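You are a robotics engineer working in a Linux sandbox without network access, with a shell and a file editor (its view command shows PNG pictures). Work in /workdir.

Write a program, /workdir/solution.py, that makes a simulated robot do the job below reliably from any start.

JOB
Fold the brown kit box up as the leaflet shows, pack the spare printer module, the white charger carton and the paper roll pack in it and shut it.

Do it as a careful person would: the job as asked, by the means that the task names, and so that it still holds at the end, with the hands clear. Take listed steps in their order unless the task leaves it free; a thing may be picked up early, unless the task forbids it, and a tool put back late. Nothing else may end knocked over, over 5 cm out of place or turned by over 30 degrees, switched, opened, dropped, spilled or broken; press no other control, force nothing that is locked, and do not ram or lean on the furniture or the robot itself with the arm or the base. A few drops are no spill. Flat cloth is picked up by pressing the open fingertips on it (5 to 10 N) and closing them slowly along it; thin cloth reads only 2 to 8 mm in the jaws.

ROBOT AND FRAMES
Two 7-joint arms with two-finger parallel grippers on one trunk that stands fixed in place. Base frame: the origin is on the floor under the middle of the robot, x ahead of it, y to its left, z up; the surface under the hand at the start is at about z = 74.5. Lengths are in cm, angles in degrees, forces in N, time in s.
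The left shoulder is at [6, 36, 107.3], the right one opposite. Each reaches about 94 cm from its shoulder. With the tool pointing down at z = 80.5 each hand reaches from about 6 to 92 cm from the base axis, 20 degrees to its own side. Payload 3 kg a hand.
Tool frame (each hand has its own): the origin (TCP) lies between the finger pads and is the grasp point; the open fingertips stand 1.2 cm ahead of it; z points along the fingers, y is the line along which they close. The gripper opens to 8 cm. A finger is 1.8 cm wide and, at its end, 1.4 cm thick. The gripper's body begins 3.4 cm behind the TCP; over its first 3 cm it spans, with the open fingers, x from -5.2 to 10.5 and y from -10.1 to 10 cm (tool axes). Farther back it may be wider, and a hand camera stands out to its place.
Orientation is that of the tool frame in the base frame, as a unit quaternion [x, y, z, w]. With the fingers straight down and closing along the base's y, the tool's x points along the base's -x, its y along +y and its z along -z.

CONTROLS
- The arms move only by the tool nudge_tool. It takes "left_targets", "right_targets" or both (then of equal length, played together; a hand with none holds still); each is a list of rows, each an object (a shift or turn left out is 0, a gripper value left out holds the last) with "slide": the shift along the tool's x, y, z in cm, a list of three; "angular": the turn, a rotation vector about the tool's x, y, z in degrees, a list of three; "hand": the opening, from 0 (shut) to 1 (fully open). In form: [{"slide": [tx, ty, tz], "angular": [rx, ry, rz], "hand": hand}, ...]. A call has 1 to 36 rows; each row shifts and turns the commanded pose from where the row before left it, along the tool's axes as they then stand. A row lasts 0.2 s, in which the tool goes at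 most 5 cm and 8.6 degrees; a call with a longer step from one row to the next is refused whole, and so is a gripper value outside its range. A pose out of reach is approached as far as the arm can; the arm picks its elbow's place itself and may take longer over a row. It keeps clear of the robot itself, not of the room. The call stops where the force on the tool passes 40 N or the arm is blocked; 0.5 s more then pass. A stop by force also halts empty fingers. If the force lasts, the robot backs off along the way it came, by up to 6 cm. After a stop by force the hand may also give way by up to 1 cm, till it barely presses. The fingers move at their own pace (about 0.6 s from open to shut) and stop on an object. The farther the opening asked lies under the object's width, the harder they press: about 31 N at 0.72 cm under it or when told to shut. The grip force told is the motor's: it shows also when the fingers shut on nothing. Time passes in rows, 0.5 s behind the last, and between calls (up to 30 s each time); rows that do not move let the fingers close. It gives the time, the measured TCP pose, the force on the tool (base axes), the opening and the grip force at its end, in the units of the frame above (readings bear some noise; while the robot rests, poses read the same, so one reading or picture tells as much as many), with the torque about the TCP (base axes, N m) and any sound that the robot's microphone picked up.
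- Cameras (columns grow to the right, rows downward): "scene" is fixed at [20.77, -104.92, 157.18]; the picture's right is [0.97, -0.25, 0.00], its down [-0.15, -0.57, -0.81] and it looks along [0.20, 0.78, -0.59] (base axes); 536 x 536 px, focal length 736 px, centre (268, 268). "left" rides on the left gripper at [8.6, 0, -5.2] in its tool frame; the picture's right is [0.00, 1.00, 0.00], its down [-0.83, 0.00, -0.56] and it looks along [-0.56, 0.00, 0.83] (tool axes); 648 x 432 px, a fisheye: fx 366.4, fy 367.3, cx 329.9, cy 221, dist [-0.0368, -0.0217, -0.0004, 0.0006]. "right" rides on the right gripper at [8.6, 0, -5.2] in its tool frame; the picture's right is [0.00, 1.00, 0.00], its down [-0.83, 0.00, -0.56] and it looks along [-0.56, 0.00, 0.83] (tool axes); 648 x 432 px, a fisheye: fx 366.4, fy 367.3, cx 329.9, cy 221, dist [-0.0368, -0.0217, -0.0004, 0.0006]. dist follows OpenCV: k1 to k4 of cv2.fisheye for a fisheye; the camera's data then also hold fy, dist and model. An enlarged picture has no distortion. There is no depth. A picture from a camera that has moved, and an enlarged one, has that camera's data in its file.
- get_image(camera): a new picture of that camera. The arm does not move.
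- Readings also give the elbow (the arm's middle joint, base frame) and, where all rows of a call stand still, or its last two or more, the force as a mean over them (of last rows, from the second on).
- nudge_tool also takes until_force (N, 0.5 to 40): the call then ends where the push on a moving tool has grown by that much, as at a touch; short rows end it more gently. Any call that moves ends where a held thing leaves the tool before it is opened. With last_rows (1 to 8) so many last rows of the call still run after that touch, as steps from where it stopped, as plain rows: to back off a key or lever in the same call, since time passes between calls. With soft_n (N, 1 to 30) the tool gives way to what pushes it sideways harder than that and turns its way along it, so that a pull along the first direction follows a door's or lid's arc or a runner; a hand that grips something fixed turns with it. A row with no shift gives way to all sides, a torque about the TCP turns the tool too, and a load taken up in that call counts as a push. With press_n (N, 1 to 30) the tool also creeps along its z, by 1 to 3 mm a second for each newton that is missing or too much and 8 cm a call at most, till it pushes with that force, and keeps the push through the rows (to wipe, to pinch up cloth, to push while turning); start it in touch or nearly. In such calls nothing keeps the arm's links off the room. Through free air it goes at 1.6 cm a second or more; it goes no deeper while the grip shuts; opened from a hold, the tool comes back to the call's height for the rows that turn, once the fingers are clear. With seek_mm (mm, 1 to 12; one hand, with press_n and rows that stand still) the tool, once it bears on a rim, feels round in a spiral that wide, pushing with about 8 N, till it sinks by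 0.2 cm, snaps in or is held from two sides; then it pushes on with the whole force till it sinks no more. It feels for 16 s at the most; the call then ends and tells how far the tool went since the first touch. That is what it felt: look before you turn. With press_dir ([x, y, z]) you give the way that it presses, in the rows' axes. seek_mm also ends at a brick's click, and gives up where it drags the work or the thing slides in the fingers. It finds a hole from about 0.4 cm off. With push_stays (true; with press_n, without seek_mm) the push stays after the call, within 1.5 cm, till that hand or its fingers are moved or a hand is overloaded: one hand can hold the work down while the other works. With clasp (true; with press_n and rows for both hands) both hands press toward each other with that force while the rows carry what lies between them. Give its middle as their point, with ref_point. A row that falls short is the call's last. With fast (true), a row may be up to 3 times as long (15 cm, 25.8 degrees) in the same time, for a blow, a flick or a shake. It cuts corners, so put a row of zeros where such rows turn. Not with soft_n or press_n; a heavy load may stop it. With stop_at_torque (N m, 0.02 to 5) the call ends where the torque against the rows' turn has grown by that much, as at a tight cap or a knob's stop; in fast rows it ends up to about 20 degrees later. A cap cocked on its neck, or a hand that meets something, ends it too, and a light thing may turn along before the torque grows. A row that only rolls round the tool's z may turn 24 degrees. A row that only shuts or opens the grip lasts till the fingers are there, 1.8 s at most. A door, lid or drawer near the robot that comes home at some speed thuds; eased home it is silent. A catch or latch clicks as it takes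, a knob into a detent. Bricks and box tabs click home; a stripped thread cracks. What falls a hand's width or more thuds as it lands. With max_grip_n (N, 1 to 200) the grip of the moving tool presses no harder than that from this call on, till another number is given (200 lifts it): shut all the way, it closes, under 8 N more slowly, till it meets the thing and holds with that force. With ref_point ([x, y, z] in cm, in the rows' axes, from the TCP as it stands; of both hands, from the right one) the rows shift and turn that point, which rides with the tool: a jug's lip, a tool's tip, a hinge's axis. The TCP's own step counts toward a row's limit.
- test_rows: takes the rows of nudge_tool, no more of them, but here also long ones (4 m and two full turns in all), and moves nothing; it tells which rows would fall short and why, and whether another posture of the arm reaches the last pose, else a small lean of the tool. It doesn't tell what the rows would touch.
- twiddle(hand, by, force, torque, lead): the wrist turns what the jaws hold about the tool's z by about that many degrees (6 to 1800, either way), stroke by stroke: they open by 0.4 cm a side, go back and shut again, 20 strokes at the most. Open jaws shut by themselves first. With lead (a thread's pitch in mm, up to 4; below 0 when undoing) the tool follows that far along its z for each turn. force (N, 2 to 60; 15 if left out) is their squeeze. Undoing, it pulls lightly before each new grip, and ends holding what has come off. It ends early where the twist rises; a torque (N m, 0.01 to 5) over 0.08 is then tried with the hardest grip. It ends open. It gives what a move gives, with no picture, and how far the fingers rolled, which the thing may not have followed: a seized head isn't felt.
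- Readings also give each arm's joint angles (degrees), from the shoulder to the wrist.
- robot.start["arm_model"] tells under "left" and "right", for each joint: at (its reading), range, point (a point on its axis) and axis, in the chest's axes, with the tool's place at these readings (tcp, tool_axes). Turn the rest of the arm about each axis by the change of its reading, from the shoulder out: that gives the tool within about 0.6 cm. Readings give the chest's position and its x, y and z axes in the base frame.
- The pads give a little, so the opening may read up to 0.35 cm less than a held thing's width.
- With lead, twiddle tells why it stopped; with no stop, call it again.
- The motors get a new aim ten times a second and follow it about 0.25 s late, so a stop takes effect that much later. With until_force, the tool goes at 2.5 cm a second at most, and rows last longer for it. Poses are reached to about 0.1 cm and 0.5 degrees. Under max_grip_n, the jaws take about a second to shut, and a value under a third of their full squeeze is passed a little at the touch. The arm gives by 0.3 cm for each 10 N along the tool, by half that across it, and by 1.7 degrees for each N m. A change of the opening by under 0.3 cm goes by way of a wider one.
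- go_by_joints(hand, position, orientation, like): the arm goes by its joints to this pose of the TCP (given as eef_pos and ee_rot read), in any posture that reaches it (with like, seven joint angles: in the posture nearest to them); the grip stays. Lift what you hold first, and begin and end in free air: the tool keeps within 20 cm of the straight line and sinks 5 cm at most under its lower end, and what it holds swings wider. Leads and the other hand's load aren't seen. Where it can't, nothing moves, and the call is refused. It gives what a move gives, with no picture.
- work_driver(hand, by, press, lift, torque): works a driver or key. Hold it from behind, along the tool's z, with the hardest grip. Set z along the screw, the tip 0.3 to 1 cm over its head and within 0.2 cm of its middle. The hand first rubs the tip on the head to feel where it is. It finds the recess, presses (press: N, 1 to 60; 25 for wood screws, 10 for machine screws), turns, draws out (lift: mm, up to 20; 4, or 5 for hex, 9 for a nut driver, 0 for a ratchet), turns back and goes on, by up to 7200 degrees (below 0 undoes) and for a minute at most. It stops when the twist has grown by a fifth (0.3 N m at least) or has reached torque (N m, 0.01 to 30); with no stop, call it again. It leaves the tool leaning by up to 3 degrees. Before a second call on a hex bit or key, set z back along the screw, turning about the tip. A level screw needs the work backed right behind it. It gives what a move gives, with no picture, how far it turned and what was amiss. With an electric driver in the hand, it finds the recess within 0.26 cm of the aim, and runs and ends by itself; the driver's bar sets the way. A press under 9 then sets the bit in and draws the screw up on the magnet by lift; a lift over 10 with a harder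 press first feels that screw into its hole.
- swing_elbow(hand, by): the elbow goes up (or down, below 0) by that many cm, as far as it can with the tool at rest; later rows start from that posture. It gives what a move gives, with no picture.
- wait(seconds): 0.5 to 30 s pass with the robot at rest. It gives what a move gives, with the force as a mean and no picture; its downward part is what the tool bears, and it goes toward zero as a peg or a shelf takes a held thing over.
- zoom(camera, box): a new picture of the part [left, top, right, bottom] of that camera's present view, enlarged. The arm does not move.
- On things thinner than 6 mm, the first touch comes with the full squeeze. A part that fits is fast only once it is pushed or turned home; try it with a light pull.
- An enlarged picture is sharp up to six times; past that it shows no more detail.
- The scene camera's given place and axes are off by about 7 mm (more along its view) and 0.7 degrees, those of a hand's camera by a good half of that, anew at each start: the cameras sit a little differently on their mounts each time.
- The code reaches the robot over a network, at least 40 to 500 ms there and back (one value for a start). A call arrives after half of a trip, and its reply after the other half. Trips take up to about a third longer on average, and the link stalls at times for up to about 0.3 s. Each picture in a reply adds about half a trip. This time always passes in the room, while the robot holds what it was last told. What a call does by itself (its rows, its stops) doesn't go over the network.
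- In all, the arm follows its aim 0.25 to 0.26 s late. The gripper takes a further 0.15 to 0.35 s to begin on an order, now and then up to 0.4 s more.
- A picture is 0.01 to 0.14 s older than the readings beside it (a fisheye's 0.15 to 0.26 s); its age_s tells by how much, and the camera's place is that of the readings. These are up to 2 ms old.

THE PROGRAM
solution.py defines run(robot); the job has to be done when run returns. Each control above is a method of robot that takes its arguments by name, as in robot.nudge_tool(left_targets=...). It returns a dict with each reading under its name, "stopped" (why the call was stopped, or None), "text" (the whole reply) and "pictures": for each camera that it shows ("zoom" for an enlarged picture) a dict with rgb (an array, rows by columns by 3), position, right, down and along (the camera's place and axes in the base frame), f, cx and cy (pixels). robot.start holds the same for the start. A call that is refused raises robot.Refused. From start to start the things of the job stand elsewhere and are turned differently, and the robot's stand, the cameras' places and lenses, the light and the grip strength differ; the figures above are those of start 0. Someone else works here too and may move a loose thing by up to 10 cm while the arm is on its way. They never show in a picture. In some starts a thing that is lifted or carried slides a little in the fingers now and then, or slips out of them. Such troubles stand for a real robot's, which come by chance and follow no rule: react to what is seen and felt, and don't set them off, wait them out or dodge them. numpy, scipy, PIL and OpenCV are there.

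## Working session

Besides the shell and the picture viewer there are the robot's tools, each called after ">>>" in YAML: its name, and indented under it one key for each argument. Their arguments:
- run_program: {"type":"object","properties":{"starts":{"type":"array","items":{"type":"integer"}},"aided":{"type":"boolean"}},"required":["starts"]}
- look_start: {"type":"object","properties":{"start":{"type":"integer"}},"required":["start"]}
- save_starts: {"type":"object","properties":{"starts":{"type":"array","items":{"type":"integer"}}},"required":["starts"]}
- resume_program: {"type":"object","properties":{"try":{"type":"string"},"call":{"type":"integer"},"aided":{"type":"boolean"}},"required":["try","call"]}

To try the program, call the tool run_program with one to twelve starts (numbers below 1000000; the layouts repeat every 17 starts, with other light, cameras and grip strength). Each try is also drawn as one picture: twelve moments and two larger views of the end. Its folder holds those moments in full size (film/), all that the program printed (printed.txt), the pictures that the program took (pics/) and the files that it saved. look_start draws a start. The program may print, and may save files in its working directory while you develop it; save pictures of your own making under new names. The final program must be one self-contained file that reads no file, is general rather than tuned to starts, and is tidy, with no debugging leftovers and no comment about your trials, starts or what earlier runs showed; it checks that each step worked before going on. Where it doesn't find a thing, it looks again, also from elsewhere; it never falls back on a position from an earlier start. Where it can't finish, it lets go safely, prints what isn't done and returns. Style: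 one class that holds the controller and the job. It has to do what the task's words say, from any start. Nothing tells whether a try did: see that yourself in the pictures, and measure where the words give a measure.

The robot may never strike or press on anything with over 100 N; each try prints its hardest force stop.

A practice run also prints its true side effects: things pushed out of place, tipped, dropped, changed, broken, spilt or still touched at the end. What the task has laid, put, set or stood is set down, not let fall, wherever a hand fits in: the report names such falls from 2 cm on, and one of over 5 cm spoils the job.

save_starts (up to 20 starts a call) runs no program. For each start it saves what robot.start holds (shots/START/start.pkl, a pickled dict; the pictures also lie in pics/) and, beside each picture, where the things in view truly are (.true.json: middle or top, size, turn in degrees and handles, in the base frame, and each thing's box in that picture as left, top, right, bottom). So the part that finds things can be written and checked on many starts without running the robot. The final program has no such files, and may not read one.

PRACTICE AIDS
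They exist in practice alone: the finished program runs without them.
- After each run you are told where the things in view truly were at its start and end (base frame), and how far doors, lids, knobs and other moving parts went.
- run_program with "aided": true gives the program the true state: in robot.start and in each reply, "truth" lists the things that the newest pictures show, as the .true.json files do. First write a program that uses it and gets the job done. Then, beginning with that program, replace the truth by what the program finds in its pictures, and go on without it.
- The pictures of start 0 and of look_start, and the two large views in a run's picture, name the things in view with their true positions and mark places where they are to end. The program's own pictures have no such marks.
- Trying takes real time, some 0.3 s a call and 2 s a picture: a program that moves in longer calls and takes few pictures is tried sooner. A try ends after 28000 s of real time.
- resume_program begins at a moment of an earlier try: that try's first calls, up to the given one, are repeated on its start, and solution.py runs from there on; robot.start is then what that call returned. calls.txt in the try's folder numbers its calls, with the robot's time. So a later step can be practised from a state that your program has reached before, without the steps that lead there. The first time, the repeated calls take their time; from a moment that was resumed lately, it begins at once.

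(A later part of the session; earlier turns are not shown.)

```bash
cd /workdir; cat src/b_ctl.py src/c_see.py
```

```text
class KitBoxPacker:
    """The controller and the job. A step that goes wrong raises RuntimeError or returns False."""

    def __init__(self, robot):
        self.robot, self.reply = robot, robot.start
        self.aim = {hand: self.pose(hand) for hand in HANDS}  # the commanded poses
        self.mounts = {hand: np.zeros(6) for hand in HANDS}  # each camera's shift and turn on its mount
        self.rim_spots = {name: self.spots_along(np.array(panel[3], float)) for name, panel in PANELS.items()}
        self.place = np.array([45., -15., 0.])  # the box's x, y and heading; found in the survey
        self.folds = {name: 0. for name in PANELS if name != 'floor'}
        self.things = {}  # where each thing was seen last
        self.leaflet = None
        self.stations = {}
        self.holding = False  # whether the left hand pinches a wall
        self.load = None  # the grasp with which the left hand carries a thing
        self.pinning = dict.fromkeys(HANDS, 0)  # the force with which each hand holds the card down
        self.clicks = 0  # how many tabs were heard to go home

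    # ------------------------------------------------------------------ moving

    @property
    def axes(self):
        return turn(UP, self.place[2])

    def pose(self, hand):
        return (np.array(self.reply[f'{hand}_eef_pos'], float),
                Rotation.from_quat(self.reply[f'{hand}_ee_rot']).as_matrix())

    def force(self, hand):
        return np.array(self.reply.get(f'{hand}_mean force', self.reply[f'{hand}_force']), float)

    def put(self, axes, point, where):
        """The tool pose with these axes that has a point of the tool at a place, all in the box frame."""
        return placed(np.asarray(where, float) - axes @ point, self.place), self.axes @ axes

    def where(self, hand, point=(0, 0, 0), measured=False):
        """Where a point of the tool is, in the box frame."""
        position, axes = self.pose(hand) if measured else self.aim[hand]
        return self.axes.T @ (position + axes @ point - placed((0, 0, 0), self.place))

    def move(self, step=4., swing=8., rest=0, exact=True, again=3, **orders):
        """Leads one or both hands along their ways; tells whether a touch ended the move."""
        rows = {hand: rows_along(self.aim[hand], orders.pop(hand), step, swing) for hand in HANDS if hand in orders}
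        count = max(map(len, rows.values())) + rest
        for way in rows.values():
            way += [({}, *way[-1][1:])] * (count - len(way))
        for first in range(0, count, 36):
            parts = {hand: way[first:first + 36] for hand, way in rows.items()}
            self.reply = self.robot.nudge_tool(
                **{f'{hand}_targets': [row[0] for row in part] for hand, part in parts.items()}, **orders)
            stopped = self.reply['stopped']
            self.clicks += sum(line.count('click') for line in self.reply['text'].split('\n') if 'heard' in line)
            if stopped and again and self.shrug_off(stopped, rows):
                done = min(first + int(stopped.split()[3]), count - 1)
                return self.move(step, swing, 0, exact, again - 1, **orders,
                                 **{hand: [row[1:] for row in way[done:]] for hand, way in rows.items()})
            missed = [self.follow(hand, part, orders) for hand, part in parts.items()]
            if stopped and 'until_force' not in orders:
                raise RuntimeError(stopped)
            if exact and any(missed):
                raise RuntimeError('a pose was out of reach')
            if stopped:
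                return True
        return False

    def shrug_off(self, stopped, moving):
        """Tells whether a move may go on after this stop, and makes the hands ready for that.

        It may where card has only come away from both fingers, or the hand that holds it down was jolted.
        """
        jolted = [hand for hand in HANDS if self.pinning[hand] and hand not in moving and f'({hand} hand)' in stopped]
        harmless = not (self.holding or self.load) if 'left the tool' in stopped else jolted
        if not harmless:
            return False
        self.sync(*moving, *jolted)
        for hand in jolted:
            self.press_down(hand, .8 * self.pinning[hand])
        return True

    def follow(self, hand, rows, orders):
        """Keeps track of a hand's commanded pose after a call; tells whether it fell short."""
        position, axes = self.pose(hand)
        short, stopped = f'{hand} hand out of reach' in self.reply['text'], self.reply['stopped']
        if short or stopped and 'until_force' not in orders:
            self.aim[hand] = position, axes
        elif stopped:
            passed = rows_along(self.aim[hand], [row[1:3] for row in rows], .02, 8.)
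            self.aim[hand] = min(passed, key=lambda row: np.linalg.norm(row[1] - position))[1:]
        else:
            self.aim[hand] = rows[-1][1:3]
        if 'press_n' in orders:
            aim, aim_axes = self.aim[hand]
            push = aim_axes @ orders['press_dir']
            self.aim[hand] = aim + push * ((position - aim) @ push + .025 * orders['press_n']), aim_axes
        return short and np.linalg.norm(position - rows[-1][1]) > .6

    def sync(self, *hands):
        """Takes the drift out of the commanded poses of hands that bear no load."""
        self.aim.update({hand: self.pose(hand) for hand in hands})

    def go(self, hand, *way, **orders):
        return self.move(**{hand: list(way)}, **orders)

    def shift(self, hand, by, **orders):
        """Shifts a hand by a vector of the box frame."""
        position, axes = self.aim[hand]
        return self.go(hand, (position + self.axes @ by, axes), **orders)

    def stay(self, hand, rows, **orders):
        self.go(hand, self.aim[hand], rest=rows - 1, **orders)

    def grip(self, hand, opening, **orders):
        self.go(hand, (*self.aim[hand], opening), rest=5, **orders)
        return self.reply[f'{hand}_opening']

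    def pressing(self, hand, direction, force):
        return dict(press_n=force, press_dir=(self.aim[hand][1].T @ self.axes @ direction).tolist())

    @staticmethod
    def wrist_way(hand, start, end):
        """Tool axes between two others, with the wrist turning the way that its range allows."""
        def split(axes):
            tilt = Rotation.align_vectors([axes[:, 2]], [DOWN])[0]
            camera = tilt.inv().apply(axes[:, 0])
            return np.array([*tilt.as_rotvec(),
                             (np.degrees(np.arctan2(camera[1], camera[0])) - LEAST_HEADING[hand]) % 360
                             + LEAST_HEADING[hand]])

        return [Rotation.from_rotvec(mix[:3]).as_matrix() @ pointing_down(level(mix[3]))
                for mix in np.linspace(split(start), split(end), 5)[1:]]

    def travel(self, height=14., exact=True, **goals):
        """Takes hands up to this height over the table, across and down to their goals."""
        ways = {}
        for hand, (goal, goal_axes, *opening) in goals.items():
            position, axes = self.aim[hand]
            start, end = (np.array([*point[:2], max(point[2], TABLE + height)]) for point in (position, goal))
            across = zip(np.linspace(start, end, 5)[1:], self.wrist_way(hand, axes, goal_axes))
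            ways[hand] = [(start, axes), *((*pose, *opening) for pose in across), (goal, goal_axes)]
        self.move(**ways, rest=1, exact=exact)
        self.sync(*goals)

    def fly(self, hand, goal, height=14.):
        """Travels to just over a pose, then settles into it with the drift of the flight taken out."""
        self.travel(height, **{hand: (goal[0] + .7 * UP, *goal[1:])})
        self.go(hand, goal, step=.5)

    def untwist(self):
        """Brings back the elbow of each arm that has wound itself up and whose hand is in free air."""
        for hand in HANDS:
            (position, axes), joints = self.aim[hand], self.reply[f'{hand}_joint angles']
            if position[2] > TABLE + 24 and joints[0] * joints[2] < -800:
                share = (joints[0] + joints[2]) / 2
                self.reply = self.robot.go_by_joints(
                    hand=hand, position=position.tolist(), orientation=Rotation.from_matrix(axes).as_quat().tolist(),
                    like=[share, -15, share, joints[3], 0, *joints[5:]])
                self.sync(hand)

    @staticmethod
    def standby(hand):
        return np.array([44., 30. if hand == 'left' else -48., TABLE + 26]), pointing_down(-X)

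    def pin(self, hand, spot, axes, opening, force):
        """Holds the card down with the fingertips at a spot of the box frame."""
        lowest = CAMERA_CORNER if axes[2, 0] < 0 else BACK_CORNER
        self.fly(hand, (*self.put(axes, lowest, (*spot, 1.2)), opening))
        self.touch_down(hand, force)

    def touch_down(self, hand, force):
        if not self.shift(hand, 3 * DOWN, step=.4, until_force=3):
            raise RuntimeError('there was nothing to press on')
        self.press_down(hand, force)

    def press_down(self, hand, force):
        self.pinning[hand] = force
        self.stay(hand, 7, push_stays=True, **self.pressing(hand, DOWN, force))

    def unpin(self, hand):
        """Takes the load off a pressing hand. A stop by force as the card comes free does no harm."""
        self.pinning[hand] = 0
        self.shift(hand, .9 * UP, step=.3, until_force=40)
        self.sync(hand)

    def let_go(self):
        """Puts back what is carried, lets go of the box and takes both hands up and away.

        A hand that holds the card down rises last, so that the other one cannot lift the box.
        """
        grasp, self.load = self.load, None
        if grasp and abs(self.reply['left_opening'] - grasp.width) < 1:
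            self.set_down(grasp, grasp.pose)
        if self.holding:
            self.release()
        for hand in sorted(HANDS, key=self.pinning.get):
            if self.aim[hand][0][2] < TABLE + 12:
                opening = self.reply[f'{hand}_opening']
                if opening > .15 and self.reply[f'{hand}_gripper_force'] > 3:
                    self.grip(hand, opening + 3)
                self.unpin(hand)
                self.shift(hand, 5 * UP, step=1.5, exact=False)
        self.travel(20., exact=False, **{hand: self.standby(hand) for hand in HANDS})

    # ------------------------------------------------------------------ seeing

    def shoot(self, hand, centre, half=40, height=0.):
        """Takes a picture with a hand's camera and redraws it as a map of the table around the centre.

        With a height, the map is of the plane that far over the table, which then stands in for it.
        """
        picture = self.robot.get_image(camera=hand)['pictures'][hand]
        opening = self.reply[f'{hand}_opening']
        shot = SimpleNamespace(hand=hand, corner=np.asarray(centre[:2], float) - half, picture=picture)
        shot.eye, shot.axes = self.camera(shot, self.mounts[hand])
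        shot.eye[2] -= height
        classes, brownness = self.classify(picture['rgb'])
        for side in (-1, 1):
            finger = np.array([(x * width, side * (opening / 2 + y), z) for x in (-1, 1)
                               for width, thickness, z in ((.9, 1.4, 1.2), (1.3, 2.8, -3.4)) for y in (0, thickness)])
            outline = cv2.convexHull(project(picture, (finger - CAMERA) @ CAMERA_AXES)).astype(np.int32)
            cv2.fillConvexPoly(classes, outline, UNSEEN)
            cv2.polylines(classes, [outline], True, UNSEEN, 44)
        steps = np.arange(0, 2 * half, CELL)
        cells = np.stack(np.broadcast_arrays(shot.corner[0] + steps, shot.corner[1] + steps[:, None], TABLE), -1)
        pixels = project(picture, (cells - shot.eye) @ shot.axes)
        shot.classes = cv2.remap(classes, pixels, None, cv2.INTER_NEAREST)
        shot.brownness = cv2.remap(brownness, pixels, None, cv2.INTER_LINEAR)
        shot.card = (shot.classes == BROWN).astype(np.float32) - (shot.classes == MAT)
        return shot

    @staticmethod
    def camera(shot, mount):
        """The camera's place and axes, with the shift and turn of its mount put right."""
        axes = np.column_stack([shot.picture[key] for key in ('right', 'down', 'along')])
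        return (shot.picture['position'] + axes @ mount[:3],
                axes @ Rotation.from_rotvec(mount[3:], degrees=True).as_matrix())

    @staticmethod
    def classify(rgb):
        """Each pixel's colour class, and a measure that runs from -1 on the mat to 1 on card."""
        red, green, blue = np.moveaxis(cv2.GaussianBlur(rgb.astype(np.float32), (0, 0), .8) + 6, -1, 0)
        tint = np.stack([(green - red) / (green + red), (green - blue) / (green + blue)], -1)
        bright = (red + green + blue) / 3
        on_mat = (tint[..., 0] > .08) & (tint[..., 1] > 0) & (bright > 35)
        on_card = (tint[..., 0] < -.03) & (tint[..., 1] > .07) & (tint[..., 1] < .25) & (bright > 50)
        mat = np.median(tint[on_mat], 0) if on_mat.sum() > 2000 else np.array([.2, .08])
        card = np.median(tint[on_card], 0) if on_card.sum() > 4000 else mat + [-.28, .05]
        grey = (mat + card) / 2 - [.06, .105]
        samples = [mat, card, grey, mat + [.16, .1], grey + [.3, -.25], grey + [-.08, .55], grey + [-.5, 0]]
        classes = np.argmin([np.sum((tint - sample) ** 2, -1) for sample in samples], 0).astype(np.uint8) + MAT
        lit = np.median(bright[on_mat]) if on_mat.any() else bright.mean()
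        classes[(classes == PALE) & (bright < .62 * lit) | (bright < .22 * lit)] = DARK
        return classes, (1 - 2 * (tint[..., 0] - card[0]) / (mat[0] - card[0])).astype(np.float32)

    @staticmethod
    def fill(shot, bodies, shape=None, corner=None):
        """The cells of a map that convex bodies, given by their corners, cover."""
        mask = np.zeros(shape or shot.classes.shape, np.uint8)
        for corners in bodies:
            cells = (shadow(corners.reshape(-1, 3), shot.eye) - (shot.corner if corner is None else corner)) / CELL
            cv2.fillConvexPoly(mask, cv2.convexHull(np.round(cells * 16).astype(np.int32)), 1, shift=4)
        return mask

    def silhouette(self, shot, place, folds):
        return self.fill(shot, [placed(prism(PANELS[name][3], CARD) @ axes.T + shift, place)
                                for name, (axes, shift) in folded(folds).items()])

    def rim(self, place, folds):
        """Points along all panels' edges, on both faces of the card, and the edges' directions."""
        points, directions = [], []
        for name, (axes, shift) in folded(folds).items():
            spots, along = self.rim_spots[name]
            points.append(spots @ axes.T + shift)
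            directions.append(along @ axes.T)
        return placed(np.concatenate(points, 1), place), np.concatenate(directions) @ turn(UP, place[2]).T

    @staticmethod
    def spots_along(outline):
        spots, along = [], []
        for start, end in zip(outline, np.roll(outline, -1, 0)):
            length = np.linalg.norm(end - start)
            for distance in np.arange(.45, length - .4, .5):
                spots.append(start + (end - start) * distance / length)
                along.append((*(end - start) / length, 0))
        return prism(spots, CARD), np.array(along)

    def match_edges(self, shot, place, folds, reach):
        """Pairs the model's outline with the places where card gives way to the mat."""
        def read(cells, where, order=0):
            return map_coordinates(cells, np.moveaxis((where - shot.corner) / CELL, -1, 0)[::-1], order=order)

        points, directions = self.rim(place, folds)
        seen = shadow(points, shot.eye)
        normals = (shadow(points[0] + .01 * directions, shot.eye) - seen[0])[:, ::-1] * [1, -1]
        lengths = np.linalg.norm(normals, axis=1, keepdims=True)
        normals /= np.maximum(lengths, 1e-9)
        covered, middle = self.silhouette(shot, place, folds), seen.mean(0)
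        normals[read(covered, middle + .45 * normals) > 0] *= -1
        outer = np.where((np.sum((seen[1] - seen[0]) * normals, 1) > 0)[:, None], seen[1], seen[0])
        free = lengths[:, 0] > .003
        for distance in (.2, .5, .9):
            free &= read(covered, outer + distance * normals) == 0
        for distance in (-.9, .9):
            free &= np.isin(read(shot.classes, outer + distance * normals), (MAT, BROWN))
        offsets = np.arange(-reach - .4, reach + .45, .1)
        lines = outer[:, None] + offsets[:, None] * normals[:, None]
        value, kind = read(shot.brownness, lines, 1), read(shot.classes, lines)
        crossing = (value[:, 4:-5] > 0) & (value[:, 5:-4] <= 0) & (kind[:, 1:-8] == BROWN) & (kind[:, 9:] == MAT)
        nearest = np.argmin(np.where(crossing, np.abs(offsets[4:-5]), np.inf), 1) + 4
        index = np.flatnonzero(free & crossing.any(1))
        inside, outside = value[index, nearest[index]], value[index, nearest[index] + 1]
        found = lines[index, nearest[index]] + (.1 * inside / (inside - outside))[:, None] * normals[index]
        rays = (np.column_stack([found, np.full(len(found), TABLE)]) - shot.eye) @ shot.axes
        return SimpleNamespace(index=index, normals=normals[index], rays=rays, wanted=int(free.sum()))

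    def fit_box(self, shots, place, folds, hands=()):
        """Refines the box's place, its bent creases and the mounts of these hands' cameras from the outline.

        Returns them with the share of the outline that lies where the model has it.
        """
        loose = [name for name, angle in folds.items() if angle]
        start = np.concatenate([place, [folds[name] for name in loose], *(self.mounts[hand] for hand in hands)])
        spread = np.concatenate([[50.] * 3, [6.] * len(loose), [.5] * 6 * len(hands)])

        def unpack(values):
            mounts = dict(zip(hands, values[3 + len(loose):].reshape(-1, 6)))
            return values[:3], {**folds, **dict(zip(loose, values[3:]))}, {**self.mounts, **mounts}

        def gaps(values):
            place, folds, mounts = unpack(values)
            points, result = self.rim(place, folds)[0], []
            for shot, match in zip(shots, matches):
                eye, axes = self.camera(shot, mounts[shot.hand])
                away = shadow(points[:, match.index], eye) - shadow(eye + match.rays @ axes.T, eye)
                result.append(np.sum(away * match.normals, -1).max(0))
            return np.concatenate(result)

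        values = start
        for reach in (1.6, 1., .6, .3):
            matches = [self.match_edges(shot, *unpack(values)[:2], reach + .6 * bool(hands)) for shot in shots]
            if sum(len(match.index) for match in matches) < 30:
                return (*unpack(start), 0.)
            values = least_squares(lambda v: np.concatenate([gaps(v), .12 * (v - start) / spread]), values,
                                   loss='cauchy', f_scale=reach / 3, x_scale=spread.clip(0, 6), max_nfev=6).x
        return (*unpack(values), np.sum(np.abs(gaps(values)) < .25) / sum(match.wanted for match in matches))

    def search_box(self, shot, headings):
        """The place, anywhere on the map, at which the box in its present shape covers the most card."""
        def coarse(cells):
            return cv2.resize(cells.astype(np.float32), None, fx=.25, fy=.25, interpolation=cv2.INTER_AREA)

        card, best = cv2.copyMakeBorder(coarse(shot.card), *[20] * 4, cv2.BORDER_CONSTANT, value=0), None
        middle = shot.corner + CELL * len(shot.card) / 2
        for heading in headings:
            mask = coarse(self.silhouette(shot, (*middle, heading), self.folds))
            left, top, width, height = cv2.boundingRect((mask > 0).astype(np.uint8))
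            scores = cv2.matchTemplate(card, mask[top:top + height, left:left + width], cv2.TM_CCORR)
            _, score, _, spot = cv2.minMaxLoc(scores)
            if best is None or score > best[0]:
                best = score, np.array([*(middle + 4 * CELL * (np.subtract(spot, (left, top)) - 20)), heading])
        return best[1]

    def scan_creases(self, shot, place, unsure):
        """The folds, with those angles of the unsure creases at which the box covers the most card."""
        def merit(folds):
            return (np.sum(shot.card * self.silhouette(shot, place, folds)) * CELL ** 2
                    - .03 * sum(abs(folds[name] - self.folds[name]) for name in unsure))

        folds = self.folds
        if 'back wall' in unsure:
            folds = max(({**folds, 'back wall': wall, 'lid': lid} for wall in np.arange(1., 92, 9)
                         for lid in np.arange(1., 100, 9)), key=merit)
        for name in unsure:
            folds = max(({**folds, name: angle} for angle in np.arange(-31. if 'ear' in name.split() else 1., 112, 4)),
                        key=merit)
        return folds

    def locate(self, shot, *unsure):
        """Finds the box in a shot, with the angles of the unsure creases; tells whether it was found."""
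        def guesses():
            yield self.fit_box([shot], self.place, self.folds)[0]
            yield self.place
            yield self.fit_box([shot], self.search_box(shot, self.place[2] + np.arange(-45, 46, 3)), self.folds)[0]

        fits = []
        for guess in guesses():
            fits.append(self.fit_box([shot], guess, self.scan_creases(shot, guess, unsure)))
            if fits[-1][3] > .9:
                break
        place, folds, _, share = max(fits, key=lambda fit: fit[3])
        if share > .84:
            self.place = place
            self.folds.update({name: folds[name] for name in ('back wall', 'lid', *unsure)})
        return share > .84

    def find_thing(self, shot, name, near=None, within=14., floor=0.):
        """A thing's place (x, y, heading of its first side) in a shot, or None."""
        classes = shot.classes
        pale, neutral = classes == PALE, np.isin(classes, (PALE, DARK))
        if name == MODULE:
            evidence = disc_mean(classes == DARK, 2.8) / .7
        elif name == CARTON:
            evidence = (.6 * disc_mean(pale | (classes == BLUE), 2.6) - 2 * disc_mean(classes == GREEN, 3.5)
                        + np.minimum(.4, 4 * disc_mean(classes == BLUE, 3.5)))
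        else:
            evidence = np.minimum(disc_mean(classes == GREEN, 3.2) / .35, disc_mean(pale, 3.2) / .25).clip(0, 1.2)
        ring = (disc_mean(neutral, 8) * 64 - disc_mean(neutral, 6) * 36) / 28
        allowed = np.zeros_like(classes)
        if np.any(classes == MAT):
            mat = cv2.morphologyEx((classes == MAT).astype(np.uint8), cv2.MORPH_OPEN, np.ones((9, 9)))
            cv2.fillConvexPoly(allowed, cv2.convexHull(cv2.findNonZero(mat)), 1)
        if near is not None:
            seen = (shadow(np.array([*near[:2], TABLE + 2]), shot.eye) - shot.corner) / CELL
            allowed &= cv2.circle(np.zeros_like(classes), seen.astype(int).tolist(), int(within / CELL), 1, -1)
        _, score, _, spot = cv2.minMaxLoc((evidence - 1.5 * ring) * allowed)
        if score < .4:
            return None
        return self.fit_thing(shot, name, shot.corner + CELL * np.array(spot), floor)

    def fit_thing(self, shot, name, spot, floor):
        body, height = body_of(name), THINGS[name].size[2]
        size, corner = int(18 / CELL), spot - 9
        centre = ((corner - shot.corner) / CELL + (size - 1) / 2).tolist()

        def patch(cells):
            return cv2.getRectSubPix(cells.astype(np.float32), (size, size), centre)

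        own = {MODULE: (DARK, PALE, YELLOW), CARTON: (PALE, BLUE, DARK), ROLLS: (PALE, GREEN, DARK)}[name]
        signs = cv2.GaussianBlur(patch(np.isin(shot.classes, own) - np.abs(shot.card)), (0, 0), 1.5)

        def cover(place):
            return self.fill(shot, [placed(body + floor * UP, place)], signs.shape, corner)

        def misfit(place):
            return -np.sum(signs * cover(place))

        middle = spot + (shot.eye[:2] - spot) * (floor + height / 2) / (shot.eye[2] - TABLE)
        starts = sorted(((*middle, heading) for heading in range(0, 180, 15)), key=misfit)[:4]
        place = min((minimize(misfit, start, method='Nelder-Mead', options=dict(
            initial_simplex=start + np.vstack([np.zeros(3), np.diag([.6, .6, 8])]), xatol=.03, fatol=2))
            for start in starts), key=lambda result: result.fun).x
        if name == ROLLS:
            band = np.argwhere(patch(shot.classes == GREEN) * cover(place) > .5)[:, ::-1]
            if len(band) > 20 and np.var(band @ level(place[2])[:2]) < np.var(band @ level(place[2] + 90)[:2]):
                place[2] += 90
        return place if -misfit(place) > .4 * cover(place).sum() else None

    @staticmethod
    def borders(shots, before, after):
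        """The points at which, going away from the robot, one colour class gives way to another."""
        points = []
        for shot in shots:
            first, second = (np.isin(shot.classes, kinds) for kinds in (before, after))
            step = first[:, :-12] & first[:, 3:-9] & second[:, 8:-4] & second[:, 12:]
            points.append(shot.corner + CELL * (np.argwhere(step[::4])[:, ::-1] * [1, 4] + [6, 0]))
        return np.concatenate(points)

    def find_leaflet(self, shots):
        """The ends of the leaflet's foot, the right one first, or None."""
        points = self.borders(shots, (MAT,), (PALE,))
        points = points[(points[:, 0] > 50) & (points[:, 0] < 90) & (points[:, 1] > -62)]
        best = points[:0]
        for heading in range(-40, 41):
            depth = points @ level(heading)[:2]
            counts, edges = np.histogram(depth, np.arange(0, 130, .5))
            middle = edges[np.argmax(np.convolve(counts, [1, 2, 1], 'same'))] + .25
            if np.sum(np.abs(depth - middle) < .75) > len(best):
                best = points[np.abs(depth - middle) < .75]
        if len(best) < 60:
            return None
        line, ends = np.polyfit(best[:, 1], best[:, 0], 1), np.percentile(best[:, 1], [1, 99])
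        return np.column_stack([np.polyval(line, ends), ends])

    def find_table_edge(self, shots):
        """The x at which the table begins."""
        points = self.borders(shots, (PALE, DARK), (MAT,))
        points = points[(points[:, 0] < 48) & (points[:, 1] > -55)]
        counts, edges = np.histogram(points[:, 0], np.arange(0, 50, 1.5))
        return edges[np.argmax(counts)] + .75
```

```bash
cd /workdir; sed -n 1,380p src/d_job.py
```

```text
    # ------------------------------------------------------------------ looking

    @staticmethod
    def viewpoint(target, distance, heading=180., lean=30.):
        """The tool pose, with open fingers, whose camera looks at a point of the table from this distance."""
        axes = pointing_down(level(heading), level(heading), -lean)
        eye = np.array([*target[:2], TABLE]) - distance * axes @ CAMERA_AXES[:, 2]
        return eye - axes @ CAMERA, axes, WIDEST

    def look(self, hand, target, distance, heading=180., lean=30., half=40., clear=False):
        """Takes a shot of the table around the target; with clear, the other hand makes way."""
        goals = {other: self.standby(other) for other in HANDS if clear}
        self.travel(exact=False, **{**goals, hand: self.viewpoint(target, distance, heading, lean)})
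        self.untwist()
        return self.shoot(hand, target, half)

    def is_free(self, hand):
        return not self.holding and not self.pinning[hand]

    def look_at_box(self, *unsure, middle=(0, -7), heading=180., lean=30.):
        """Measures the box's place and the angles of the unsure creases, from farther away if need be."""
        target = placed((*middle, 0), self.place)
        for distance, swing in ((38, 0), (46, 35), (50, -35)):
            shot = self.look('right', target, distance, heading + swing, lean, clear=self.is_free('left'))
            if self.locate(shot, *unsure):
                return shot
        raise RuntimeError('the box is not to be seen')

    def survey(self):
        """Finds the blank, the leaflet and the table's edge, and how both cameras sit on their mounts."""
        self.travel(exact=False, left=self.viewpoint((52, 20), 52, lean=15), right=self.viewpoint((52, -26), 52, lean=15))
        shots = [self.shoot('right', (52, -22), 45), self.shoot('left', (52, 5))]
        for heading in (270, 350):
            place = self.search_box(shots[0], np.arange(-90, 90, 3))
            shots.append(self.look('right', placed((0, -7, 0), place), 38, heading, 25))
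        self.travel(exact=False, right=self.standby('right'), left=self.viewpoint((52, 2), 52, lean=15))
        shots.append(self.shoot('left', (52, -5)))
        shots.append(self.look('left', placed((0, 6, 0), place), 32, 100, 20))
        place, _, mounts, share = self.fit_box(shots, place, self.folds, HANDS)
        if share < .8:
            return False
        self.place, self.mounts = place, mounts
        self.leaflet = self.find_leaflet(shots)
        edge = self.find_table_edge(shots)
        self.stations = {name: self.station(place, reach, edge) for name, (place, reach) in STATIONS.items()}
        return True

    def past_leaflet(self, points):
        """How far points stand past the leaflet's leaning face; negative ones are clear of it."""
        if self.leaflet is None:
            return np.full(len(points), -np.inf)
        along = unit(self.leaflet[1] - self.leaflet[0])
        offsets = points[:, :2] - self.leaflet.mean(0)
        beside = np.abs(offsets @ along) - np.linalg.norm(self.leaflet[1] - self.leaflet[0]) / 2 - 1
        return np.minimum(offsets @ [along[1], -along[0]] - LEAFLET_SLOPE * (points[:, 2] - TABLE), -beside)

    def station(self, place, reach, edge):
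        """Shifts a work station so that the box bears on the table and the work clears the leaflet."""
        place = np.array([max(place[0], edge + 9), *place[1:]], float)
        while self.past_leaflet(placed(reach, place)).max() > -.3 and place[0] > edge + 7:
            place[0] -= .25
        return place

    def look_for_things(self, names):
        """Finds these things on the table, from other places too if need be; gives the first shot."""
        missing, first = set(names), None
        for target, heading in (((52, 14), 180), ((58, 0), 180), ((50, 26), 180), ((50, 8), 100), ((45, -12), 150)):
            shot = self.look('left', target, 48, heading, 15, clear=True)
            first = first or shot
            for name in sorted(missing):
                place = self.find_thing(shot, name)
                if place is not None:
                    self.things[name] = place
                    missing.remove(name)
            if not missing:
                return first
        raise RuntimeError(f'not to be seen: {", ".join(sorted(missing))}')

    def look_at_thing(self, name):
        """Measures a thing's place from close by."""
        for _ in range(3):
            target = self.things[name]
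            away = target[:2] - SHOULDER['left']
            far = np.linalg.norm(away) > 66
            heading = 180 + np.degrees(np.arctan2(away[1], away[0])) * far
            shot = self.look('left', target, 28, heading, 3 if far else 22, half=24, clear=True)
            place = self.find_thing(shot, name, near=target)
            if place is None:
                self.look_for_things([name])
                continue
            self.things[name] = place
            if np.linalg.norm(place[:2] - target[:2]) < 4:
                return
        raise RuntimeError(f'the {name} is not to be seen from close by')

    # ------------------------------------------------------------------ carrying things

    def crowding(self, name, fingers):
        """How far the corners of two fingers beside a thing reach into other things and the tray's walls."""
        depth = 0.
        for other in self.things.keys() - {name}:
            local = (fingers - placed((0, 0, 0), self.things[other])) @ turn(UP, self.things[other][2])
            depth += max(0, .3 - (np.abs(local[..., :2]) - np.divide(THINGS[other].size[:2], 2)).max(-1).min())
        if self.folds['front wall'] > 80:
            for corners in (fingers - placed((0, 0, 0), self.place)) @ self.axes:
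                outside = (np.abs(corners[:, :2]) - (9.66, 7.55)).max(1)
                between_ears = np.all(np.abs(corners[:, 0]) < 3.4) and np.all(corners[:, 1] < 0)
                depth += max(0, .4 + min(outside.max(), -outside.min())) * (not between_ears)
        return depth

    def grasps(self, name, wide=False):
        """The ways to grip a thing where it lies, the best first; the cost grows with what is in the way."""
        thing, place, options = THINGS[name], self.things[name], []
        for quarter in range(0, 4, 1 if wide else 2):
            heading = (place[2] + 90 * quarter + 60) % 360 - 60
            camera, width = level(heading), thing.size[1 - quarter % 2]
            homeward = np.array([*SHOULDER['left'] - place[:2], 0])
            lean = np.clip(3.5 * (np.linalg.norm(homeward) - 76), 0, 16)
            axes = pointing_down(camera, camera * np.sign(camera @ homeward), lean)
            tip = np.array([*place[:2], TABLE + thing.size[2] - thing.depth]) - thing.off * camera * (not wide)
            opening = min(WIDEST, width + 1.6)
            fingers = tip + np.array([[(x, side * (opening / 2 + y), 0) for x in (-1, 1) for y in (0, 1.9)]
                                      for side in (-1, 1)]) @ axes.T
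            cost = (max(0, self.past_leaflet(tip + (HAND_OUTLINE - TIP) @ axes.T).max() + 1)
                    + self.crowding(name, fingers) + lean / 8 * (1 - abs(camera @ unit(homeward))) + 3 * (heading < -15))
            options.append(SimpleNamespace(
                name=name, cost=cost, liking=cost + .3 * (quarter % 2) + abs(heading - 180) / 900, heading=heading,
                lean=lean, pose=(tip - axes @ TIP, axes), width=width, opening=opening, across=quarter % 2))
        return sorted(options, key=lambda option: option.liking)

    def is_awkward(self, name):
        """Tells whether a thing lies so that it cannot be gripped in the way in which it is packed."""
        grasp = self.grasps(name)[0]
        return grasp.cost > .2 or grasp.lean > 0

    def shift_of(self, name):
        """How far a thing under the left fingers has moved and turned since it was measured."""
        place, height = self.things[name], THINGS[name].size[2]
        shot = self.shoot('left', place, 16, height)
        # Pale things behind it must not draw the fit away.
        shot.classes *= self.fill(shot, [placed(body_of(name, .3) - height * UP, place)])
        seen = self.fit_thing(shot, name, shadow(placed(height / 2 * DOWN, place), shot.eye), -height)
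        if seen is None:
            return np.full(3, np.inf)
        return np.array([*(seen - place)[:2], (seen[2] - place[2] + 90) % 180 - 90])

    def pick(self, grasp):
        """Grips a thing and lifts it, over the tray's walls once these are up."""
        name, (position, axes) = grasp.name, grasp.pose
        self.fly('left', (position + (THINGS[name].depth + 1) * UP, axes, grasp.opening))
        if np.any(np.abs(self.shift_of(name)) > (.8, .8, 12)):
            raise RuntimeError(f'the {name} is no longer where it was seen')
        if self.go('left', grasp.pose, step=.5, until_force=5) and self.pose('left')[0][2] > position[2] + .4:
            raise RuntimeError(f'a finger met something beside the {name}')
        if abs(self.grip('left', 0, max_grip_n=20) - grasp.width) > .5:
            self.grip('left', grasp.opening, max_grip_n=200)
            raise RuntimeError(f'the {name} was not between the fingers')
        self.load = grasp
        self.shift('left', self.lift() * UP, step=2)

    def lift(self):
        return 6.4 if self.folds['front wall'] > 80 else 4.

    def set_down(self, grasp, pose):
        """Carries the gripped thing level to over a pose, lowers it till it stands and lets go."""
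        (position, axes), (goal, goal_axes) = self.aim['left'], pose
        height = grasp.pose[0][2] + self.lift()
        self.go('left', (np.array([*position[:2], height]), axes), step=2)
        if self.leaflet is not None and position[0] > self.leaflet[1, 0] - 3:
            self.go('left', (np.array([self.leaflet[1, 0] - 3, position[1], height]), axes), step=3)
        self.travel(0., left=(np.array([*goal[:2], height]), goal_axes))
        if abs(self.reply['left_opening'] - grasp.width) > 1:
            raise RuntimeError(f'the {grasp.name} slipped out')
        self.go('left', (np.array([*goal[:2], height - .3]), goal_axes), step=.5)
        self.go('left', (goal + .5 * DOWN, goal_axes), step=.3, until_force=3)
        if self.load and self.pose('left')[0][2] > goal[2] + 1.8:
            raise RuntimeError(f'the {grasp.name} met something on its way down')
        self.load = None
        self.grip('left', grasp.width + .6, max_grip_n=200)
        self.shift('left', 7 * UP, step=1.5)

    def clearances(self, points):
        """How far points lie outside the part of the table that the box and the fingers will sweep."""
        corners = [placed([(x, y, 0) for x in (-wide, wide) for y in (-33, front)], place) for place, wide, front in (
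            (self.place, 13, 17), (self.stations['near side'], 17, 19.5), (self.stations['walls'], 17, 23),
            (self.stations['lid'], 14, 12))]
        area = cv2.convexHull(np.concatenate(corners)[:, :2].astype(np.float32))
        return np.array([-cv2.pointPolygonTest(area, (float(x), float(y)), True) for x, y, *_ in points])

    def put_aside(self, name, shot):
        """Moves a thing to the nearest free spot of the mat in a shot, turned so that it is easy to grip."""
        self.look_at_thing(name)
        own = self.fill(shot, [placed(body_of(name, 1.5), self.things[name])])
        room = cv2.erode(((shot.classes == MAT) | (own > 0)).astype(np.uint8),
                         np.ones((int(9 / CELL), int(9.5 / CELL))), borderValue=0)
        spots = shot.corner + 8 * CELL * np.argwhere(room[::8, ::8])[:, ::-1]
        spots = [spot for spot, clearance in zip(spots, self.clearances(spots))
                 if clearance > 5.2 and 30 < np.linalg.norm(spot - SHOULDER['left']) < 70
                 and self.past_leaflet(np.array([[*spot, TABLE]]))[0] < -12
                 and all(np.linalg.norm(spot - place[:2]) > 9 for other, place in self.things.items() if other != name)]
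        if not spots:
            raise RuntimeError(f'there is no room to put the {name} aside')
        spot = min(spots, key=lambda spot: np.linalg.norm(spot - self.things[name][:2]))
        grasp = self.grasps(name, wide=True)[0]
        heading = min((90, 270) if grasp.across else (0, 180), key=lambda angle: abs(angle - grasp.heading))
        spin, (position, axes) = turn(UP, heading - grasp.heading), grasp.pose
        offset = position - [*self.things[name][:2], 0]
        self.pick(grasp)
        self.set_down(grasp, (np.array([*spot, 0]) + spin @ offset, spin @ axes))
        self.things[name] = np.array([*spot, heading - 90 * grasp.across])

    def clear_the_way(self):
        """Moves aside each thing that lies in the work area or could not be packed from where it lies."""
        for _ in range(7):
            shot = self.look_for_things(THINGS)
            in_the_way = dict(zip(self.things, self.clearances(self.things.values()) < 4.4))
            names = [name for name in THINGS if in_the_way[name] or self.is_awkward(name)]
            if not names:
                return True
            self.put_aside(min(names, key=lambda name: self.grasps(name, wide=True)[0].liking - in_the_way[name]), shot)
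        return False

    # ------------------------------------------------------------------ folding the tray

    def is_at(self, station, short=(1.3, 1.3, 3)):
        error = self.place - self.stations[station]
        return np.all(error < (1.3, 1.3, 3)) and np.all(-error < short)

    def slide(self, station):
        """Brings the box to a station and lets go of it. The flat blank may stop short of the leaflet's side."""
        goal = self.stations[station].copy()
        if self.folds['near side'] < 8:
            for _ in range(4):
                if self.is_at(station, (2.5, 1.5, 7.5)):
                    return
                self.drag(goal)
                goal -= np.clip(self.place - self.stations[station], (0, -1, 0), (1, 1, 2))
            raise RuntimeError('the blank does not slide to its station')
        if self.folds['near side'] > 65 and not self.is_at(station):
            self.carry(station)
            self.release()
            self.shift('left', 7 * UP)

    def drag(self, goal):
        """Slides the flat blank, caged between the shut fingers in two of its inner corners."""
        nook = np.array([9.2, -28.65, 0])
        tight = self.past_leaflet(placed(nook + (HAND_OUTLINE - CAMERA_CORNER) @ pointing_down(-X).T, self.place)).max()
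        corners = {'left': (pointing_down(-X), BACK_CORNER, np.array([-9.35, 14.95, 0]), Y - X),
                   'right': (pointing_down(-X, -X, 12 * (tight > -1.5)), CAMERA_CORNER, nook, X - Y)}
        sag = dict.fromkeys(HANDS, 0.)

        def cage(play, height):
            return {hand: (*self.put(axes, edge, corner + play * away + (height + sag[hand]) * UP), 0)
                    for hand, (axes, edge, corner, away) in corners.items()}

        def lead(play, height, way=np.zeros(3), rows=1):
            poses = []
            for _ in range(rows):
                self.place = self.place + way / rows
                poses.append(cage(play, height))
            met = self.move(**{hand: [pose[hand] for pose in poses] for hand in HANDS},
                            step=.3 if rows == 1 else 2, until_force=12)
            for hand in HANDS:
                sag[hand] += .5 * (self.aim[hand][0][2] - self.pose(hand)[0][2] - sag[hand])
            return met

        self.travel(**cage(.8, 1.2))
        if not any(lead(play, height) for play, height in ((.8, .5), (.8, .2), (.2, .15))):
            way = goal - self.place
            count = int(np.linalg.norm(way * (1, 1, .5)) / 4) + 1
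            any(lead(.2, .15, way / count, 10) for _ in range(count))
        self.move(**{hand: [(self.aim[hand][0] + self.axes @ (.8 * corners[hand][3] + rise * UP), self.aim[hand][1])
                            for rise in (.2, 1.2)] for hand in HANDS}, step=.3, until_force=40)
        self.look_at_box()

    def peel(self, hand, hinge, outward, length, top, lean, force):
        """Lifts a panel that lies flat on the table by its edge.

        The fingers push against the edge, walk it up by rocking from one to the other, get under it and rise.
        """
        gap, half = 2., 2.4
        flat = pointing_down(outward)
        along = flat[:, 1]
        first, second = BACK_CORNER + half * Y, BACK_CORNER - half * Y
        twist, rock = np.degrees(.13 / half), np.degrees(.3 / half)

        def axes(roll, yaw, leaning=0.):
            return (turn(np.cross(UP, outward), leaning) @ turn(np.cross(outward, along), yaw * twist)
                    @ turn(np.cross(along, UP), roll * rock) @ flat)

        def height():
            return min(self.where(hand, (x, y, 1.24), True)[2] for x in (-.9, .9) for y in (-half, half))

        start = np.array([*(hinge + (length + .5) * outward + half * along)[:2], .7])
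        self.fly(hand, (*self.put(axes(0, 1), first, start), gap))
        self.shift(hand, (.32 - height()) * UP, step=.2, rest=1)
        for _ in range(5):
            self.shift(hand, (.11 - height()) * UP, step=.12, rest=1)
            if self.shift(hand, -1.4 * outward, step=.15, until_force=2.5) and height() < .19:
                break
            self.shift(hand, (start - self.where(hand, first)) @ outward * outward, step=.3)
        else:
            raise RuntimeError('the edge of the card was not felt')
        self.stay(hand, 2, **self.pressing(hand, -outward, force))
        edge, pivot, way = self.where(hand, first) @ outward, self.where(hand, second), []
        for roll, yaw, give in ((.35, 1, .05), (.7, 1, .15), (1, 1, .25), (1, .4, .4), (1, 0, .6), (1, -.4, .4), (1, -1, .25)):
            tool = axes(roll, yaw)
            behind = max(0, outward @ tool @ (second - first))
            way.append(self.put(tool, second, pivot + outward * (edge - pivot @ outward - give / length + behind)))
        self.go(hand, *way, **self.pressing(hand, -outward, force))
        contact, lowest, way = second - .5 * UP, np.degrees(.6 / length), []
        origin = self.where(hand, contact)
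        for part in np.linspace(0, 1, 10)[1:]:
            inward, rise = np.subtract(cos_sin(lowest + part * (top - lowest)), cos_sin(lowest)) * length
            way.append(self.put(axes(max(0, 1 - 1.5 * part), -min(1, 3 - 3 * part), lean * part), contact,
                                origin + (inward - .1 * rise) * outward + rise * UP))
        self.go(hand, *way, rest=1, **self.pressing(hand, -outward, force))

    def fold_side(self, side):
        """Creases a side well past upright, so that it springs back to upright."""
        sign, name = SIDES[side], f'{side} side'
        worker, holder = HANDS if side == 'near' else HANDS[::-1]
        self.slide(name)
        outward, hinge = sign * X, np.array([9.66 * sign, -5.5 * sign, CARD / 2])

        def under(angle, radius, lean):
            cos, sin = cos_sin(angle)
            return self.put(pointing_down(outward, outward, lean), BACK_CORNER,
                            hinge + radius * (cos * outward + sin * UP) + CARD / 2 * (sin * outward - cos * UP))

        holding = pointing_down(-outward, -outward, 15 if side == 'near' else 0)
        self.travel(**{worker: self.put(pointing_down(outward), TIP, (17 * sign, -11 * sign, 11)),
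                       holder: self.put(holding, TIP, (-6 * sign, 5.5 * sign, 11))})
        self.pin(holder, (-5 * sign, 4.4 * sign), holding, 4.8, 22)
        if self.folds[name] < 35:
            self.peel(worker, hinge, outward, 5.05 * cos_sin(self.folds[name])[0], 36, 20, 6)
        else:
            self.fly(worker, (*under(15, 6, 20), 2.))
        self.go(worker, *map(under, np.linspace(40, 161, 16), np.linspace(4.3, 4.2, 16), np.linspace(20, 28, 16)),
                step=1.5, rest=41)
        self.go(worker, *map(under, np.linspace(135, 75, 5), np.linspace(4.2, 4.6, 5), np.linspace(28, 15, 5)), step=1.5)
        self.shift(worker, (2 * sign, -5.5 * sign, 8))
        self.unpin(holder)
        self.folds.update({name: 90., f'{side} back ear': -25., f'{side} front ear': -25.})
        self.look_at_box(name)
        return self.folds[name] > 83

    def swing_ear(self, hand, pose_at, clearance):
        """Sweeps an ear well past square with the shut fingers and lets it spring back."""
        self.fly(hand, (*pose_at(0, clearance), 0), 10.)
        self.go(hand, *map(pose_at, np.linspace(0, 156, 12)), step=1.2, rest=15)
        self.go(hand, *map(pose_at, (130, 110, 90, 75, 60)), step=1.5)

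    def fold_front_ear(self, side):
        """Folds an ear in, then nudges its side, which has leant out meanwhile, back to upright."""
        sign, name = SIDES[side], f'{side} front ear'

        def pose_at(angle, clearance=0.):
            mirror = np.array([sign, 1, 1])
            facing = level(max(angle, 45)) * mirror
            return self.put(pointing_down(facing, facing, np.interp(angle, (30, 90, 130), (10, 6, 0))), TIP,
                            ((9.66, 7.55, 1.3) + 4 * level(angle + 90) + (1.04 + clearance) * level(angle)) * mirror)

        self.slide(name if side == 'far' else 'walls')
        self.travel(left=self.put(pointing_down(-X), TIP, (-8, 18, 13)))
        self.pin('right', (4, -20), pointing_down(-Y), WIDEST, 16)
        self.swing_ear('left', pose_at, 4.2)
        self.shift('left', 5.5 * UP)
        self.go('left', *(self.put(pointing_down(sign * X), BACK_CORNER, (x * sign, 5, z))
                          for x, z in ((12.5, 7), (12.5, 3.8), (11, 3.8))))
        self.shift('left', -2 * sign * X, step=.3, until_force=2.5)
        self.shift('left', 1.5 * sign * X, step=.5)
        self.unpin('right')
        self.folds[name] = 88.
        self.look_at_box(name)
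        return self.folds[name] > 45

    def fork(self, toward, camera, finger, where, lean, gap):
        """The pose with the inner tip of the finger behind (-1) or ahead (1) at a place, and the opening."""
        side = finger * np.sign(pointing_down(camera)[:, 1] @ toward)
```

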